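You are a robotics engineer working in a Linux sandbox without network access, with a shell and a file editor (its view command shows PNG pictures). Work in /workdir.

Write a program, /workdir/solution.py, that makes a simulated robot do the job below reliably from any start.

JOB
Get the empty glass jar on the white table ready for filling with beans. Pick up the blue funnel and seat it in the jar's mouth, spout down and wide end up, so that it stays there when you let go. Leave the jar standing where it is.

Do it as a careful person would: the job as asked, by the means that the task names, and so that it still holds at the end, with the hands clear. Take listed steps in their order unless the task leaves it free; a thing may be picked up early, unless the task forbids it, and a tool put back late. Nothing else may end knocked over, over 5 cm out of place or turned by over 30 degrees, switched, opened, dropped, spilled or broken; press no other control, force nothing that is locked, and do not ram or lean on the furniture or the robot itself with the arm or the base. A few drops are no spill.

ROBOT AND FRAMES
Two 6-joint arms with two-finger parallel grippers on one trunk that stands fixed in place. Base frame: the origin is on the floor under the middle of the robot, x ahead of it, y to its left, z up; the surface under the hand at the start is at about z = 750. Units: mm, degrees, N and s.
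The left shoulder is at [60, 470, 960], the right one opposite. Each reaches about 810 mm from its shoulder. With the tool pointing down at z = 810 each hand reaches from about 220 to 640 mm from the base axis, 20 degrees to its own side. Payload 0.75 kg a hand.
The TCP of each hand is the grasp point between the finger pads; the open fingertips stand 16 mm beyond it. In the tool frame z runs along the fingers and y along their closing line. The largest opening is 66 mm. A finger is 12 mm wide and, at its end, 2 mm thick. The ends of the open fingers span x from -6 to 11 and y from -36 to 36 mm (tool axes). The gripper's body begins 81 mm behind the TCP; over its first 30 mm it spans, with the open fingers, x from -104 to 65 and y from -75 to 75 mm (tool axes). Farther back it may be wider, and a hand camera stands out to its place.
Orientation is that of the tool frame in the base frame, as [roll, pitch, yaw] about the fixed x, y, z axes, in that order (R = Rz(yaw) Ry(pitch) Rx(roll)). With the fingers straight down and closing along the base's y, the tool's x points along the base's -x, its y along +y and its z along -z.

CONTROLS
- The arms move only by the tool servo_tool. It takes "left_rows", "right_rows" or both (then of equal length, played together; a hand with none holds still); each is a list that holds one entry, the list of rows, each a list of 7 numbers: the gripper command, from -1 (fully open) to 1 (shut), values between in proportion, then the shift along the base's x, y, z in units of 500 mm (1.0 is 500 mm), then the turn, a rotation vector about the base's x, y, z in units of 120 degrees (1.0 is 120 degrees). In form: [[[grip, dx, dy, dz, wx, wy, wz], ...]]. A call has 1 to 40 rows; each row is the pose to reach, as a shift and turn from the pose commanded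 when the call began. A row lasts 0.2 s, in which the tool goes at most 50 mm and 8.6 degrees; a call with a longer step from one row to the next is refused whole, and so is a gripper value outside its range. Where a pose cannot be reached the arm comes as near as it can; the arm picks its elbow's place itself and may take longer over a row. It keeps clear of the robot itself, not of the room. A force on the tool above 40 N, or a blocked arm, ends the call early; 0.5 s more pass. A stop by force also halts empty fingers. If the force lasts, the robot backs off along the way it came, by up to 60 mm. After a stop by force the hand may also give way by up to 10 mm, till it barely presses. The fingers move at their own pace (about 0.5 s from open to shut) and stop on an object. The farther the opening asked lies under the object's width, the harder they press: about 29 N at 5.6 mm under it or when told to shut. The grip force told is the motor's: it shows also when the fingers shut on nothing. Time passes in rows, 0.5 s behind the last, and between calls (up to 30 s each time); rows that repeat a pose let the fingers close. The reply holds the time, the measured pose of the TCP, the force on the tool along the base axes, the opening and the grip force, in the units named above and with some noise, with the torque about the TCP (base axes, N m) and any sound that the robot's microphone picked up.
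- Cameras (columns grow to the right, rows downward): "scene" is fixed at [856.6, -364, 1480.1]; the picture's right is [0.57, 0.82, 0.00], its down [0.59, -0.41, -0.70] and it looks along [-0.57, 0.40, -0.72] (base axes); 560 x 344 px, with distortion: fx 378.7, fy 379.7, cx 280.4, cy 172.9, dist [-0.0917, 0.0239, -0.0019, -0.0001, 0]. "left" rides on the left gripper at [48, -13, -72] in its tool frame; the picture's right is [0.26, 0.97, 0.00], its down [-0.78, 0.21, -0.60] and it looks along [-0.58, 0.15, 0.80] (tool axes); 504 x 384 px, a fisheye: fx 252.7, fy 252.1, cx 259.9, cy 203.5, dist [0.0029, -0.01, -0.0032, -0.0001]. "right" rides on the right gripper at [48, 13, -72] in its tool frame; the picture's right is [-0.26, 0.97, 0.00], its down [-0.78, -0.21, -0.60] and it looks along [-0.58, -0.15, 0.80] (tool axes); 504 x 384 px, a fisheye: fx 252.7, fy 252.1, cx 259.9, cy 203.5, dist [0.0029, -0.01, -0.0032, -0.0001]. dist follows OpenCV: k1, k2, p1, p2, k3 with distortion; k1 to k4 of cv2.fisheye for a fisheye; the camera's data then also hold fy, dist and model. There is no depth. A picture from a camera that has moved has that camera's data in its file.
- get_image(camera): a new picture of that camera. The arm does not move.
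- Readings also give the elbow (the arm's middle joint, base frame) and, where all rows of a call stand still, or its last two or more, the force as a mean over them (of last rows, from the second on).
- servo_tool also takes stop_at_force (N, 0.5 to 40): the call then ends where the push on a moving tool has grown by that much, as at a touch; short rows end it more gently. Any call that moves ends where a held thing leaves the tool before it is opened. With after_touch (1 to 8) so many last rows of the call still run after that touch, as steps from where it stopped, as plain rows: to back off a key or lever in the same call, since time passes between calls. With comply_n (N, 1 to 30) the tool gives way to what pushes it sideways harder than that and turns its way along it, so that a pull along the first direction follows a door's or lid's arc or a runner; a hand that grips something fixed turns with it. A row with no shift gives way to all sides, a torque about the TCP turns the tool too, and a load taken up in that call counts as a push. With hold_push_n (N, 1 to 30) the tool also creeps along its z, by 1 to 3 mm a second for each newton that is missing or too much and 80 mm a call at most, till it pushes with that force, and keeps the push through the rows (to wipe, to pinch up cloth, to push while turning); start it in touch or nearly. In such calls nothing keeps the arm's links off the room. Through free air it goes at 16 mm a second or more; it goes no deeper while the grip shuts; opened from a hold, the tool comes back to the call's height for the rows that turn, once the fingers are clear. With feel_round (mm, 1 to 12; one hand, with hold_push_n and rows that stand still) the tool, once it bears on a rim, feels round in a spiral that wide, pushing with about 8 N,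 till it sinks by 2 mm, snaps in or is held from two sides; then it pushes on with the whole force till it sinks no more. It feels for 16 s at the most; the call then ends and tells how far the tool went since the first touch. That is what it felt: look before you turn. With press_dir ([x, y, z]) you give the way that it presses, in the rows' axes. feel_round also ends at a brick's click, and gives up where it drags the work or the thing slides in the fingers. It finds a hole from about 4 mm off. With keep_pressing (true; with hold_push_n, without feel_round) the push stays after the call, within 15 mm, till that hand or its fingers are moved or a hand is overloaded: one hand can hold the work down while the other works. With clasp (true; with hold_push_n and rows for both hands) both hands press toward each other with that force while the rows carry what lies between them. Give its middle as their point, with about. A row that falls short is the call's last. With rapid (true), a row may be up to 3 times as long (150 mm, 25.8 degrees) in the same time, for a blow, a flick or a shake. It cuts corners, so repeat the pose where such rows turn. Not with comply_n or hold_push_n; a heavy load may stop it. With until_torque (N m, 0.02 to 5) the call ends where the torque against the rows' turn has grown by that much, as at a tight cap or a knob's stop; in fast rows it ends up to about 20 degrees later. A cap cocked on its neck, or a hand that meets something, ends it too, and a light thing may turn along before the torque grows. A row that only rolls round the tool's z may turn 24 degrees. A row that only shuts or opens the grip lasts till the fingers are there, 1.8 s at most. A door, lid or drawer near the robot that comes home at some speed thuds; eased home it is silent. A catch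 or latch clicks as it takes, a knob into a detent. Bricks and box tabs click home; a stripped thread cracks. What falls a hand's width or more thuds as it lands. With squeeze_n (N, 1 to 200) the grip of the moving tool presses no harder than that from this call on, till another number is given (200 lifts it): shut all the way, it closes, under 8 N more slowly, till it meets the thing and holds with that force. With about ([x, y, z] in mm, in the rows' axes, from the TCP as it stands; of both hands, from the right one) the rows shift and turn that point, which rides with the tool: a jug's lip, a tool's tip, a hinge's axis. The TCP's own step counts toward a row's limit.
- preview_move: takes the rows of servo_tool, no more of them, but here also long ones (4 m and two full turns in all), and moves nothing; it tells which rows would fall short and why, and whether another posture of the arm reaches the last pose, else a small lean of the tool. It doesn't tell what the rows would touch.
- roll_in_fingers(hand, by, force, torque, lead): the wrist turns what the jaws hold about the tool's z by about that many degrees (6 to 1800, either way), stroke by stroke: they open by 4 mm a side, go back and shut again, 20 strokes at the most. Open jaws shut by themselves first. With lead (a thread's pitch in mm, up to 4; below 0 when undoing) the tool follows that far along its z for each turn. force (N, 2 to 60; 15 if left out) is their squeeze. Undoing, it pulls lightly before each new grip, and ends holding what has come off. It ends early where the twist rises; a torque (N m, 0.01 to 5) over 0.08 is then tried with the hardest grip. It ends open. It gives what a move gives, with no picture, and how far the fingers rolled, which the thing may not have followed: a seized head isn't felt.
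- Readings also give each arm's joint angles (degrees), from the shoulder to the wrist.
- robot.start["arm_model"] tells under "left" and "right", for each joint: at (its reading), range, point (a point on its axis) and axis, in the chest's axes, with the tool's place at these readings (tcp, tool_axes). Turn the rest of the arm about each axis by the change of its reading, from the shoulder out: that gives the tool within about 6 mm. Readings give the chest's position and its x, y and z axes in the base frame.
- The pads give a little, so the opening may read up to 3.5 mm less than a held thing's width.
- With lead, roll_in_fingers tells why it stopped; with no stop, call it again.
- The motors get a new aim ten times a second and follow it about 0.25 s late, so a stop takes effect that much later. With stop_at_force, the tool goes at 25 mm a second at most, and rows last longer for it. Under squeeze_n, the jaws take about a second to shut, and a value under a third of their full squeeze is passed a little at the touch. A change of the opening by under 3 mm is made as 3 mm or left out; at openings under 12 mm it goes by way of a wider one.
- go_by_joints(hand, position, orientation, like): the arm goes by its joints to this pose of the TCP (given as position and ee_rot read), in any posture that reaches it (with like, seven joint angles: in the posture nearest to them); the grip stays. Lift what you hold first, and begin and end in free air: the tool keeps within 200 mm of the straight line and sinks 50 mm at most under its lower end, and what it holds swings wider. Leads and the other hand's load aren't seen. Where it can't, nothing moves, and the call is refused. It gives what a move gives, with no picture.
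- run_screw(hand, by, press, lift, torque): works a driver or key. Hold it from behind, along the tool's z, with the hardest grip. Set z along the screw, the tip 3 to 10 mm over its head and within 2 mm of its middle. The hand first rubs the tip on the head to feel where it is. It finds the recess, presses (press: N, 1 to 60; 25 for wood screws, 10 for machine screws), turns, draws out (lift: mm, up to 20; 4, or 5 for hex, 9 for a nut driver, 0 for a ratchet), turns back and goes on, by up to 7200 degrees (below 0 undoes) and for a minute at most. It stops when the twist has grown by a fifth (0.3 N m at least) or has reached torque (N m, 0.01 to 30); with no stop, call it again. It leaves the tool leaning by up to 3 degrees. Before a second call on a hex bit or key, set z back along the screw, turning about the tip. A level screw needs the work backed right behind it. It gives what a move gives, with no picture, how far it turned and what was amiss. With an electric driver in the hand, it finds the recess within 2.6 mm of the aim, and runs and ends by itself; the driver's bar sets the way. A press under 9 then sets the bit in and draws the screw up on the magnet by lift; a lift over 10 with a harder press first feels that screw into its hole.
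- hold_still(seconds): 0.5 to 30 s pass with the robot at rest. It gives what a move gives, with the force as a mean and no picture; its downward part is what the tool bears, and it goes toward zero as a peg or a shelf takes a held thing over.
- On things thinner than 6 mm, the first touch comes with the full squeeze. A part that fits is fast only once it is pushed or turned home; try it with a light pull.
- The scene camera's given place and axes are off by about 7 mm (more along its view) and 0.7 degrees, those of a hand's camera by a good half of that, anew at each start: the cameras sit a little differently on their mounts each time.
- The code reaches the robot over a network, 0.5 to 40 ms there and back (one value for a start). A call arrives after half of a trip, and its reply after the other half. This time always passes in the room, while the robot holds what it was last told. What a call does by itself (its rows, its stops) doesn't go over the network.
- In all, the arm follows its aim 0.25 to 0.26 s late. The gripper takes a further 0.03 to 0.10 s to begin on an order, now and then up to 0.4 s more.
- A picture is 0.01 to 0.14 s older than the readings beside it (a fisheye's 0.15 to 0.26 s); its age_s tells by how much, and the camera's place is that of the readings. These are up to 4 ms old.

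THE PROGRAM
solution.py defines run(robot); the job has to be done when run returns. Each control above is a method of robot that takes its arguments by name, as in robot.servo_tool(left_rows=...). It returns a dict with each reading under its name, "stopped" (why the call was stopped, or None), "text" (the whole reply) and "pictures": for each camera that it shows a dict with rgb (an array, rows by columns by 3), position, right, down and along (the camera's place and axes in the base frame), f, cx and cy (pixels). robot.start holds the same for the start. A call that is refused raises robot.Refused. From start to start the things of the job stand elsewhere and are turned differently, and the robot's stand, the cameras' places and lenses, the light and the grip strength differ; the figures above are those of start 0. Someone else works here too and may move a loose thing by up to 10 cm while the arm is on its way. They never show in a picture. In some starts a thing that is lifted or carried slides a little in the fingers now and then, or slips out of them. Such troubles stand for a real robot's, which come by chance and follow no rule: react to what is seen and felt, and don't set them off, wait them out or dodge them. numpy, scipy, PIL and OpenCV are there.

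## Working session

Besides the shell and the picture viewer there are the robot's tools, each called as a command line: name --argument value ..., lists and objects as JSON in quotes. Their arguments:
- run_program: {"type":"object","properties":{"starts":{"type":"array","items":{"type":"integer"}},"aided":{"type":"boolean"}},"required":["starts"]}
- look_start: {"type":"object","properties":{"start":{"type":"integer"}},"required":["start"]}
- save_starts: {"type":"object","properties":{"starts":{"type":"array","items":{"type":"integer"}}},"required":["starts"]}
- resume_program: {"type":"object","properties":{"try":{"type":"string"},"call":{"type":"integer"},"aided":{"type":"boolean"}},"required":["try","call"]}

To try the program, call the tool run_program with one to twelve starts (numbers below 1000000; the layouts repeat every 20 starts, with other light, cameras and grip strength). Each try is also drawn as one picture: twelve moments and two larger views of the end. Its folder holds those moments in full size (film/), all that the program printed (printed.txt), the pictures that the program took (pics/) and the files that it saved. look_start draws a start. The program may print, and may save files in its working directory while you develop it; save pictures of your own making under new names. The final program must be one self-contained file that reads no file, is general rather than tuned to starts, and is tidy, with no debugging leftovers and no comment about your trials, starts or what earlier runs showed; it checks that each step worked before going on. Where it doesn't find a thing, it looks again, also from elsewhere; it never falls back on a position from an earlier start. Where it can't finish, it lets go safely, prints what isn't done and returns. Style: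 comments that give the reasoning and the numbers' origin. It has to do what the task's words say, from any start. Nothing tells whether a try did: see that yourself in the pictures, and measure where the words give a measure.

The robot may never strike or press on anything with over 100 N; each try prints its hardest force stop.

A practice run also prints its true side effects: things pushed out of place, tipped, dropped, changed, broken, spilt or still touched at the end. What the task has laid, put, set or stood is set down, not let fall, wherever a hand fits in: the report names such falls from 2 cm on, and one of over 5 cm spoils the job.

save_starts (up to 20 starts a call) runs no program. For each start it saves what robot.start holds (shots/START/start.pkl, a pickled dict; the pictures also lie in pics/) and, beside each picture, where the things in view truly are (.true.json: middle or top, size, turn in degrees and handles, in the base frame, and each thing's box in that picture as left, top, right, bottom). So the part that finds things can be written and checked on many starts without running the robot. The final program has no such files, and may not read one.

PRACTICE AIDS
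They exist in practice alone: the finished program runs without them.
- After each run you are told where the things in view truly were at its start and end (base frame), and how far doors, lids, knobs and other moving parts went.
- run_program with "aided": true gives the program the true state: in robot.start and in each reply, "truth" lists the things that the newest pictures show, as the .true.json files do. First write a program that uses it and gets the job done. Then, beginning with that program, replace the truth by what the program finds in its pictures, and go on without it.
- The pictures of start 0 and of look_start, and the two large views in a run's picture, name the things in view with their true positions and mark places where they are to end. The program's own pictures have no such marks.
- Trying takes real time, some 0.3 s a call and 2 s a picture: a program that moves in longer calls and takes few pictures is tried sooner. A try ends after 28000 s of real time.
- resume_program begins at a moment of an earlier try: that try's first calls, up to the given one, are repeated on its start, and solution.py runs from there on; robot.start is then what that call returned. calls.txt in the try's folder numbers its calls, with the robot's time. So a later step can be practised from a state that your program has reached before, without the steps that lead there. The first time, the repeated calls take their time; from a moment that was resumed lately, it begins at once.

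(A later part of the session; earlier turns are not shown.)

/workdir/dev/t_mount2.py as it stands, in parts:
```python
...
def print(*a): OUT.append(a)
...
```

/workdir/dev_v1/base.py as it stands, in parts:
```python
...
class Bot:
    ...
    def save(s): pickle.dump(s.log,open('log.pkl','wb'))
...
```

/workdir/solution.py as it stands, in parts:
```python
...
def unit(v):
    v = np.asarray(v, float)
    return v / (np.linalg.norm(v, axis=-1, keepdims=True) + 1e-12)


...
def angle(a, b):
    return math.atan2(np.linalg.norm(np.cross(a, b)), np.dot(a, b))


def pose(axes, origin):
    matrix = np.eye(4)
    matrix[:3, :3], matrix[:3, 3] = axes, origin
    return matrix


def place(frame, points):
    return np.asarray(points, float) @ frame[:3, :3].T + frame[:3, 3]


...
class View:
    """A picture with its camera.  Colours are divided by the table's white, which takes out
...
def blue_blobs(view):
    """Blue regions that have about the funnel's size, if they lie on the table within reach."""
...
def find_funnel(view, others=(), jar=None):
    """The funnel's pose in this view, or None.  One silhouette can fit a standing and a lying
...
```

View /tmp/again0.png

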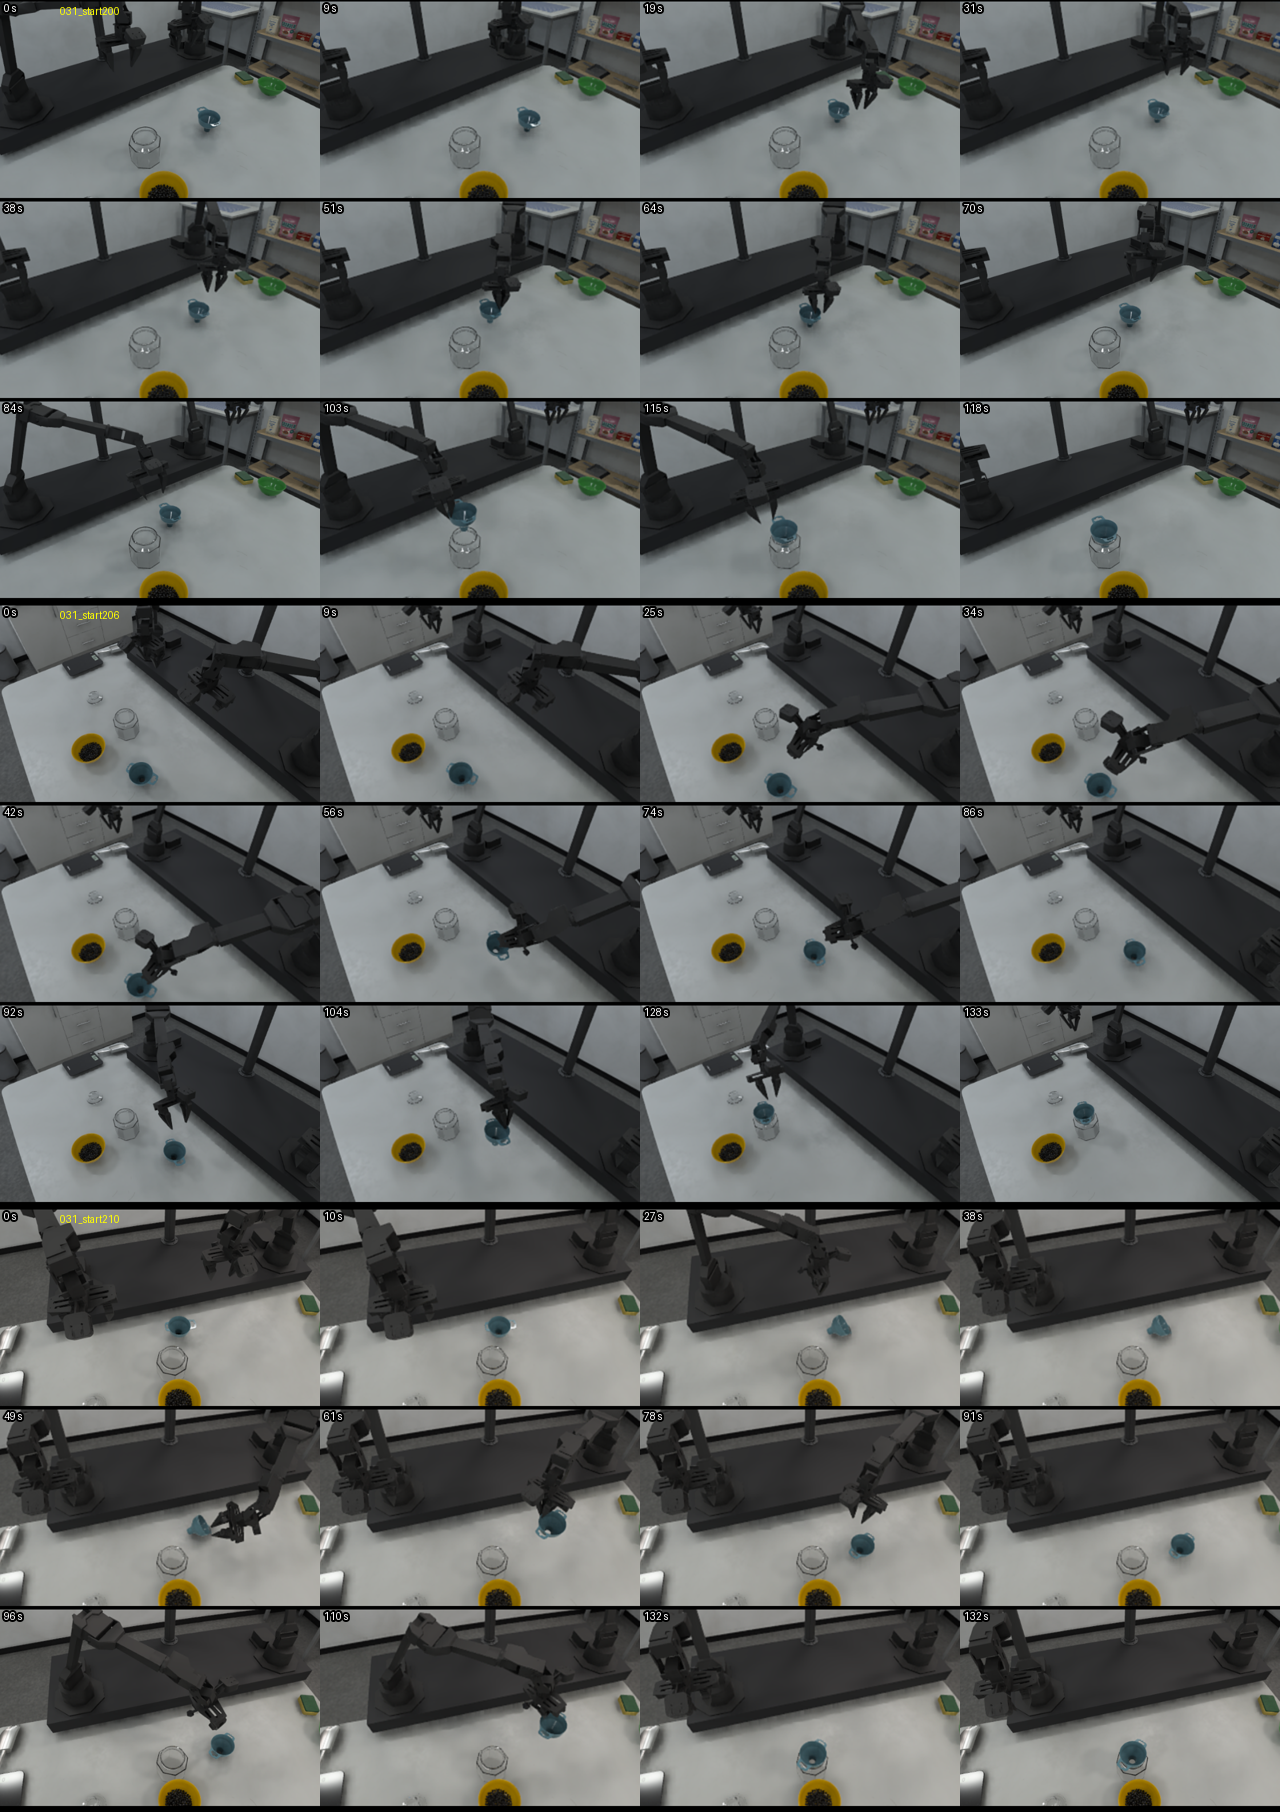

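View /tmp/again1.png

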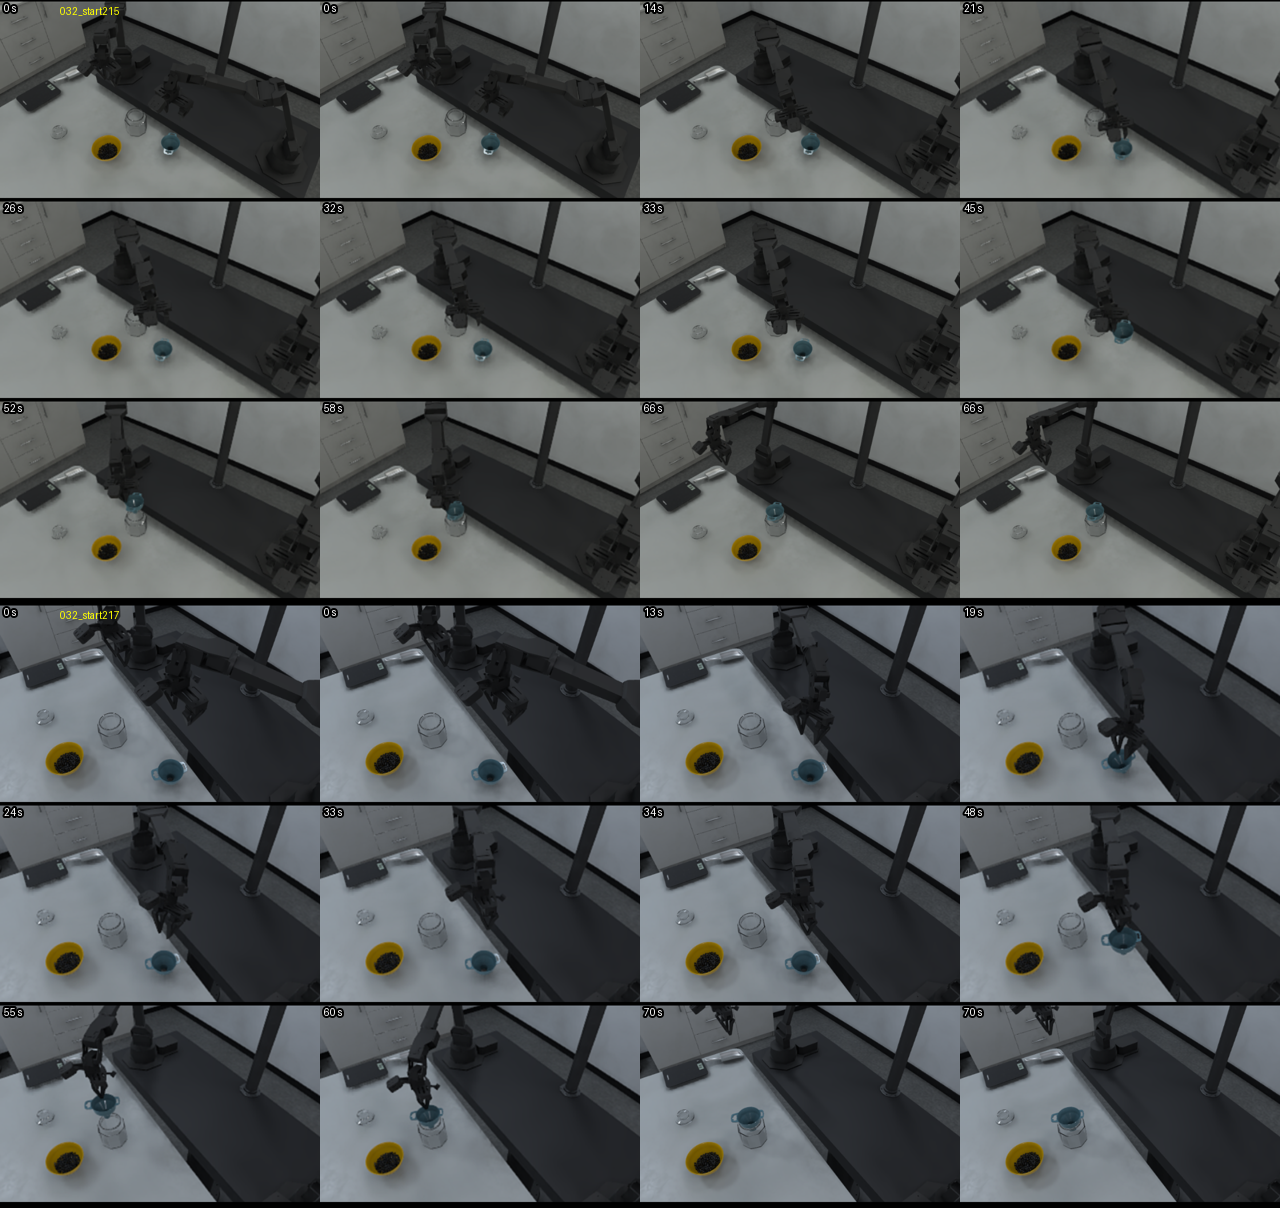

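```bash
cd /workdir && sed -n 575,660p solution.py && cat > /tmp/topple.py <<'EOF'
import sys, glob, json, os
sys.dont_write_bytecode = True
sys.path.insert(0, '/workdir')
import numpy as np
from PIL import Image
import solution as S
from multiprocessing import Pool
def load(png, js=None):
    d = json.load(open(js or png[:-4] + '.json')); d['rgb'] = np.array(Image.open(png).convert('RGB')); return S.View(d)
def one(d):
    out = []
    for f in sorted(glob.glob(d + '/pics/*_scene.png')):
        js = f[:-4] + '.json'
        if not os.path.exists(js): js = d + '/pics/000_scene.json'
        try:
            fr = S.find_funnel(load(f, js))
        except Exception as e:
            out.append(os.path.basename(f)[:3] + ':err ' + repr(e)[:30]); continue
        out.append(os.path.basename(f)[:3] + (':-' if fr is None else ':%d' % round(S.angle(fr[:3, 2], S.UP) / S.DEG)))
    return d, out
if __name__ == '__main__':
    with Pool(4) as p:
        for d, out in p.map(one, sorted(glob.glob('runs/031_*') + glob.glob('runs/032_*'))):
            print(d, ' '.join(out))
EOF
OMP_NUM_THREADS=1 timeout 550 python3 /tmp/topple.py; ls runs/031_start210/pics | head -30
```

```text
# y counted from the pad's face.
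FINGER_SECTIONS = [(FINGER_TIP, -4.0, 5.6, -0.65, 1.3), (-29.0, -18.5, 15.3, 3.0, 18.8)]
FINGER_BOUNDS = [(18, -7, 9, -3, 4), (-10, -25, 16, -3, 28), (-45, -40, 28, -3, 50), (-70, -70, 0, -3, 50)]
# Half the angle by which a joint's command has to turn back before the joint follows (friction).
JOINT_SLACK = np.array([0.15, 0.9, 0.45, 0.12, 0.2, 0.2]) * DEG
LONGEST_ROW = (48, 8.3)     # mm and degrees, just under what servo_tool takes
PARKED = np.array([0, -10, 100, 0, 90, 0]) * DEG


def hand_points(opening):
    """Points on the hand, in the tool frame: fingertips, fingers, camera, body and wrist."""
    return np.array([*itertools.product((-5, 6), (-opening / 2 - 3, opening / 2 + 3), [FINGER_TIP]),
                     *itertools.product((-18, 16), (-opening / 2 - 20, opening / 2 + 20), [-30]),
                     *itertools.product((30, 68), (-33, 33), [-58]),
                     *itertools.product((-104, -50, 10, 65), (-75, -25, 25, 75), (-81, -111)),
                     *itertools.product((-45, 45), (-45, 45), (-160, -220))], float)


def about_y(a):
    c, s, o = np.cos(a), np.sin(a), np.zeros_like(a)
    return np.moveaxis(np.array([[c, o, s], [o, o + 1, o], [-s, o, c]]), (0, 1), (-2, -1))


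def about_z(a):
    c, s, o = np.cos(a), np.sin(a), np.zeros_like(a)
    return np.moveaxis(np.array([[c, -s, o], [s, c, o], [o, o, o + 1]]), (0, 1), (-2, -1))


def finger_solids(opening, sections=FINGER_SECTIONS):
    return [np.array([(x, side * (opening / 2 + y), z) for z, x0, x1, y0, y1 in sections
                      for x in (x0, x1) for y in (y0, y1)]) for side in (-1, 1)]


class Trouble(Exception):
    """A step did not work; the job goes on with a fresh look at the table."""


class Arm:
    """One arm with its gripper and camera.  Joint angles here are geometric, alike for both arms:
    bearing, upper arm from the vertical, elbow bend, forearm roll, wrist bend, hand roll."""

    def __init__(self, robot, side, readings):
        self.robot, self.side, self.readings = robot, side, readings
        model = robot.start["arm_model"][side]
        shoulder, elbow, wrist = np.array(model["point"], float)[[1, 3, 5]]
        self.shoulder = shoulder + robot.start["chest position"]
        self.upper, self.fore = np.linalg.norm(elbow - shoulder), np.linalg.norm(wrist - elbow)
        self.hand = np.linalg.norm(model["tcp"] - wrist)
        self.slack = np.zeros(6)        # where in its slack each joint's command stands
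        self.grip = -1.0
        self.held = None                # the funnel's pose in the tool frame, while it is held
        camera = np.array(robot.start["pictures"][side]["position"], float)
        self.mount = place(np.linalg.inv(self.tool), camera)     # the camera in the tool frame
        self.mount_proof = 0

    @property
    def tool(self):
        axes = Rotation.from_euler("xyz", self.readings[self.side + "_ee_rot"], degrees=True)
        return pose(axes.as_matrix(), self.readings[self.side + "_position"])

    @property
    def opening(self):
        return self.readings[self.side + "_grip_width"]

    @property
    def load(self):
        """The held funnel's pose."""
        return self.tool @ self.held

    @property
    def grasp(self):
        """The tool's pose in the held funnel's frame."""
        return np.linalg.inv(self.held)

    def joints(self, tool):
        """Joint angles for a pose or a stack of poses, elbow up and wrist bent downward."""
        to_wrist = tool[..., :3, 3] - self.hand * tool[..., :3, 2] - self.shoulder
        span = np.linalg.norm(to_wrist, axis=-1)
        bend = np.arccos(np.clip((span ** 2 - self.upper ** 2 - self.fore ** 2)
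                                 / (2 * self.upper * self.fore), -1, 1))
        bearing = np.arctan2(to_wrist[..., 1], to_wrist[..., 0])
        lean = (np.arccos(to_wrist[..., 2] / span)
                - np.arctan2(self.fore * np.sin(bend), self.upper + self.fore * np.cos(bend)))
        m = np.swapaxes(about_z(bearing) @ about_y(lean + bend), -1, -2) @ tool[..., :3, :3]
        return np.stack([bearing, lean, bend, np.arctan2(m[..., 1, 2], m[..., 0, 2]),
                         np.arccos(np.clip(m[..., 2, 2], -1, 1)),
runs/031_start200 000:1 001:2 009:2 021:1 028:1 074:1 082:1 122:-
runs/031_start201 000:1 001:1 009:1 053:4
runs/031_start202 000:1 001:2 009:1 050:2 059:2 101:9
runs/031_start203 000:3 001:2 009:2 050:-
runs/031_start204 000:4 001:4 009:4 055:-
runs/031_start205 000:64 001:63 009:2 051:61
runs/031_start206 000:1 001:1 009:1 022:2 030:1 083:0 092:0 135:-
runs/031_start207 000:1 001:2 010:2 060:0 069:0 118:5
runs/031_start208 000:0 001:0 009:1 049:32
runs/031_start209 000:1 001:1 009:1 047:-
runs/031_start210 000:2 001:2 009:2 021:53 029:53 075:3 084:3 124:-
runs/031_start211 000:0 001:0 010:0 053:-
runs/032_start212 000:2 001:1 009:1 054:8
runs/032_start213 000:61 001:61 009:2 052:6
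runs/032_start214 000:0 001:1 009:1 053:1 062:- 101:-
runs/032_start215 000:60 001:61 009:60 021:2 028:3 066:-
runs/032_start216 000:2 001:2 009:2 056:2 065:2 106:64
runs/032_start217 000:1 001:1 009:1 022:1 029:1 071:-
runs/032_start218 000:59 001:59 011:57 062:- 071:0 111:-
runs/032_start219 000:1 001:2 010:2 050:55
runs/032_start31425 000:0 001:0 009:0 055:24
runs/032_start54326 000:1 001:1 009:1 066:2 075:2 087:61 098:61 108:61 150:8
runs/032_start77782 000:1 001:1 009:1 052:1 060:1 099:-
runs/032_start90012 000:3 001:3 009:- 048:60
000_left.json
000_left.png
000_right.json
000_right.png
000_scene.json
000_scene.png
001_scene.json
001_scene.png
002_left.json
002_left.png
003_right.json
003_right.png
008_right.json
008_right.png
009_scene.json
009_scene.png
013_right.json
013_right.png
015_right.json
015_right.png
021_scene.json
021_scene.png
022_left.json
022_left.png
023_right.json
023_right.png
028_left.json
028_left.png
029_scene.json
029_scene.png
```

```bash
cd /workdir && cat > /tmp/clear.py <<'EOF'
import sys, glob, json, os
sys.dont_write_bytecode = True
sys.path.insert(0, '/workdir')
import numpy as np
from PIL import Image, ImageDraw
import solution as S
def load(png):
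    d = json.load(open(png[:-4] + '.json')); d['rgb'] = np.array(Image.open(png).convert('RGB')); return S.View(d)
cam = S.pose(np.column_stack([S.unit([-0.26,0.97,0]), S.unit([-0.78,-0.21,-0.60]), S.unit([-0.58,-0.15,0.80])]), [48,13,-72])
for d, names in (('runs/032_start54326', ['074','079','081']), ('runs/031_start210', ['008','013','015'])):
    first = None
    for n in names:
        v = load(f'{d}/pics/{n}_right.png')
        tool = S.pose(v.axes, v.origin) @ np.linalg.inv(cam)
        fr = S.find_funnel(v)
        if fr is not None and S.angle(fr[:3,2], S.UP) < 0.2: first = fr
        tips = S.place(tool, [[x,y,16] for x in (-6,11) for y in (-25,25)])
        print(d, n, 'tcp', tool[:3,3].round(), 'lowest tip z', tips[:,2].min().round(),
              'funnel', None if fr is None else (fr[:3,3].round(), round(S.angle(fr[:3,2], S.UP)/S.DEG)),
              'tip over upright rim', None if first is None else S.place(np.linalg.inv(first), tips)[:,2].min().round())
# crops of the end states, and of the doubtful early states
ds = sorted(glob.glob('runs/031_*') + glob.glob('runs/032_*'))
W = Image.new('RGB', (200*8, 200*4))
def crop(f, label):
    v = load(f); ys, xs = np.nonzero(v.blue)
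    b = max(S.blue_blobs(v), key=lambda t: t[0].sum()) if S.blue_blobs(v) else None
    x, y = b[2] if b else (280, 172)
    im = Image.open(f).convert('RGB').crop((int(x-55), int(y-40), int(x+55), int(y+70))).resize((200,200), Image.LANCZOS)
    ImageDraw.Draw(im).text((3,3), label, fill=(255,255,0)); return im
for i, d in enumerate(ds):
    W.paste(crop(sorted(glob.glob(d+'/pics/*_scene.png'))[-1], d.split('start')[1]+' end'), (200*(i%8), 200*(i//8)))
for i, (d, n) in enumerate([('031_start205','000'),('032_start213','000'),('032_start218','000'),('032_start218','011'),('032_start218','062'),('032_start214','062'),('032_start90012','009'),('031_start210','021')]):
    W.paste(crop(f'runs/{d}/pics/{n}_scene.png', d.split('start')[1]+' '+n), (200*i, 600))
W.save('/tmp/ends.png')
EOF
OMP_NUM_THREADS=1 python3 /tmp/clear.py
```

```text
runs/032_start54326 074 tcp [294.   8. 927.] lowest tip z 905.0 funnel (array([389.,  21., 822.]), 4) tip over upright rim 90.0
runs/032_start54326 079 tcp [329.  17. 897.] lowest tip z 873.0 funnel (array([386.,  22., 821.]), 4) tip over upright rim 57.0
runs/032_start54326 081 tcp [335.  23. 860.] lowest tip z 836.0 funnel (array([303.,  28., 814.]), 30) tip over upright rim 20.0
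runs/031_start210 008 tcp [ 236. -119.  924.] lowest tip z 903.0 funnel (array([ 303., -112.,  827.]), 4) tip over upright rim 81.0
runs/031_start210 013 tcp [ 248. -105.  899.] lowest tip z 877.0 funnel (array([ 302., -106.,  828.]), 3) tip over upright rim 53.0
runs/031_start210 015 tcp [ 255. -102.  862.] lowest tip z 840.0 funnel None tip over upright rim 16.0Traceback (most recent call last):
  File "/tmp/clear.py", line 33, in <module>
    W.paste(crop(f'runs/{d}/pics/{n}_scene.png', d.split('start')[1]+' '+n), (200*i, 600))
            ~~~~^^^^^^^^^^^^^^^^^^^^^^^^^^^^^^^^^^^^^^^^^^^^^^^^^^^^^^^^^^^
  File "/tmp/clear.py", line 26, in crop
    b = max(S.blue_blobs(v), key=lambda t: t[0].sum()) if S.blue_blobs(v) else None
        ~~~^^^^^^^^^^^^^^^^^^^^^^^^^^^^^^^^^^^^^^^^^^^
ValueError: max() iterable argument is empty
```

View /tmp/ends.png

```text
The path /tmp/ends.png does not exist. Please provide a valid path.
```

```bash
cd /workdir && sed -i 's/b = max(S.blue_blobs(v), key=lambda t: t\[0\].sum()) if S.blue_blobs(v) else None/b = max(S.blue_blobs(v), key=lambda t: t[0].sum(), default=None)/' /tmp/clear.py && OMP_NUM_THREADS=1 python3 /tmp/clear.py >/dev/null && md5sum solution.py
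```

```text
11d39fae20f93c366c058fee01d41f3e  solution.py
```

View /tmp/ends.png

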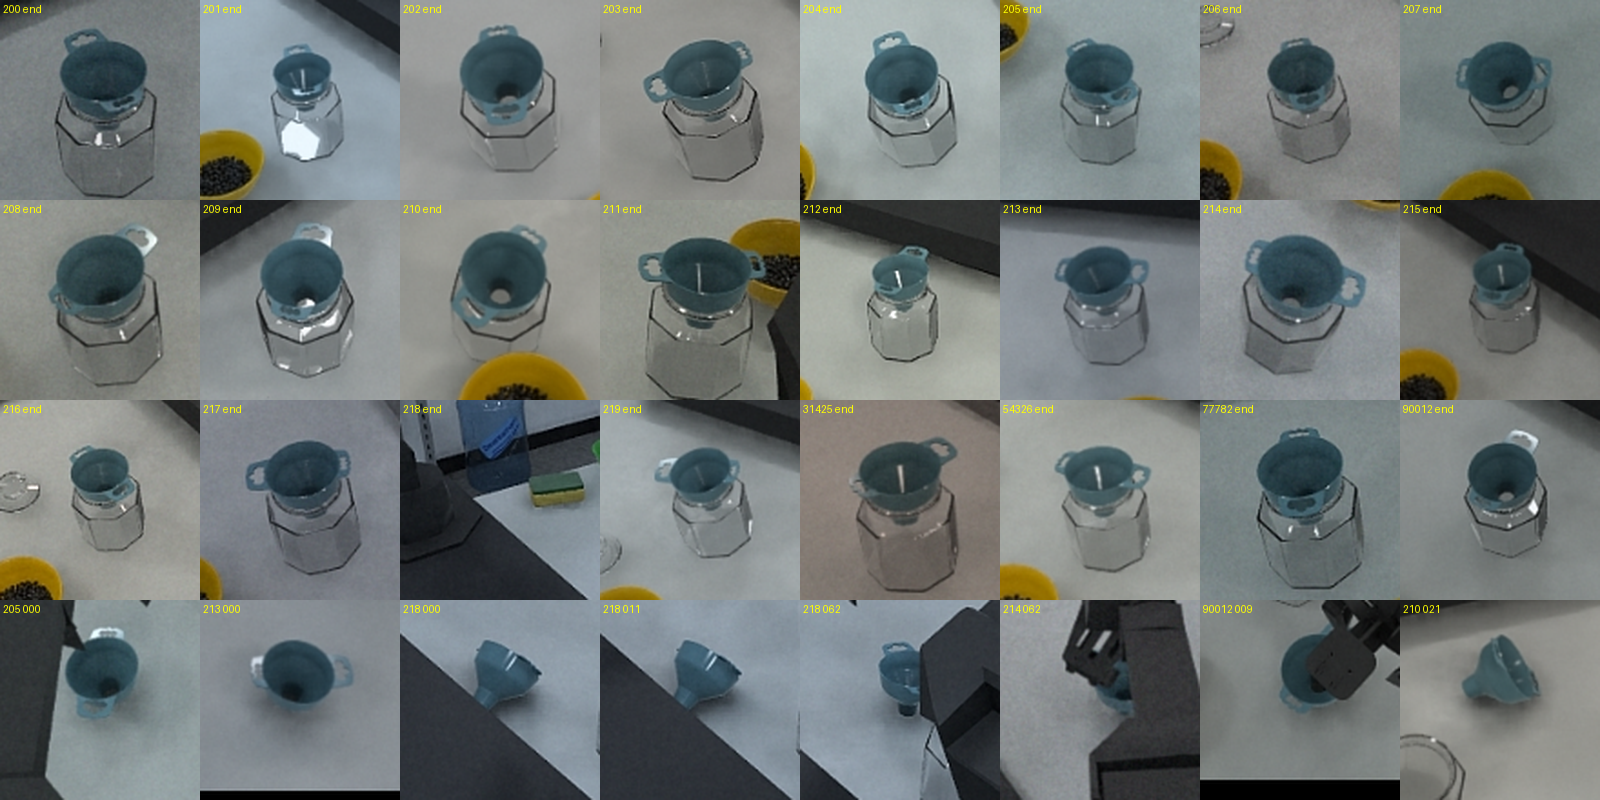

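View /workdir/runs/032_start218/film.png

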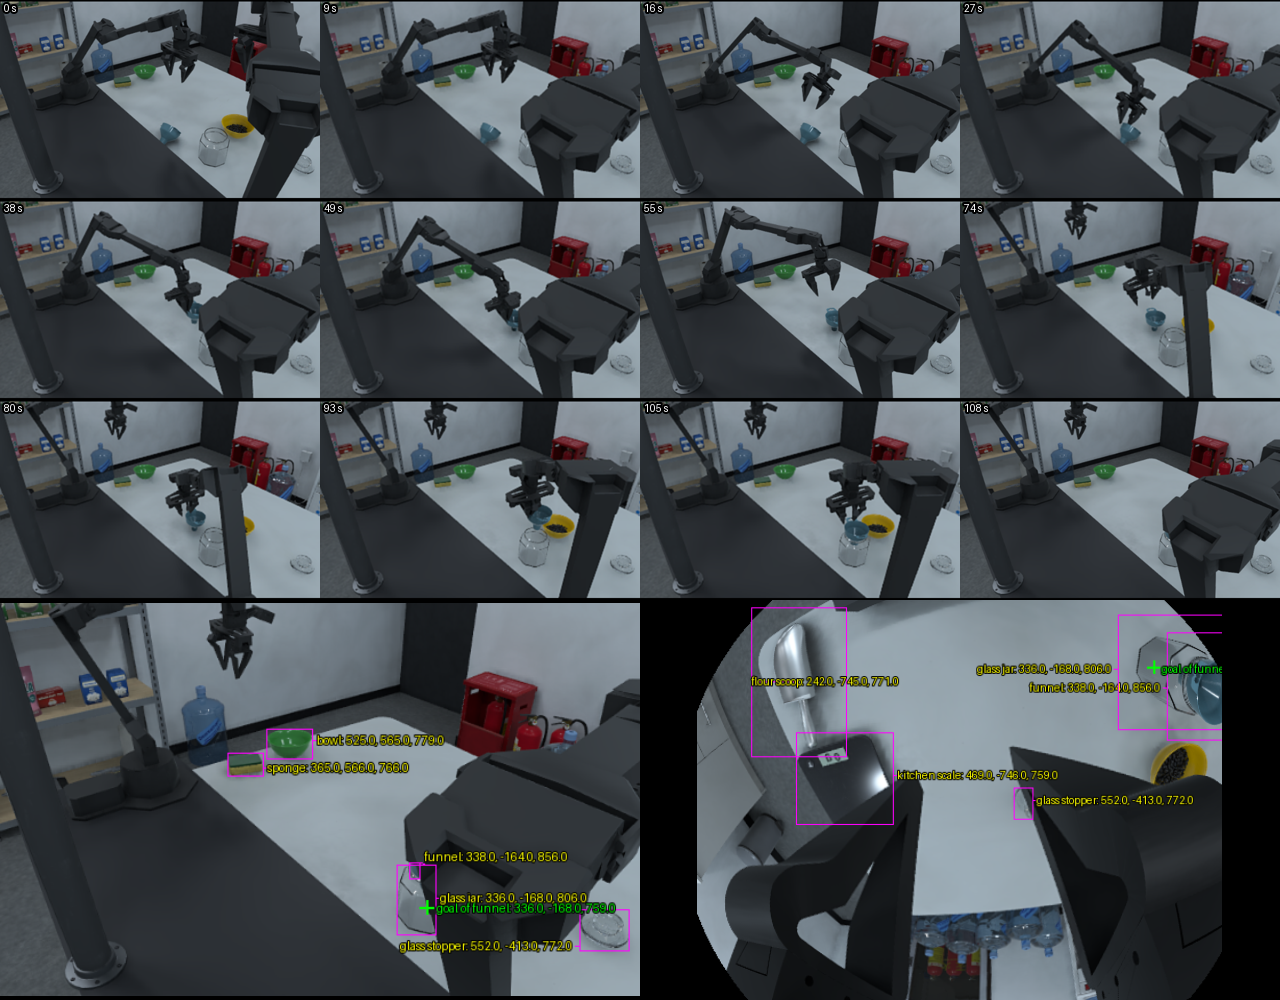

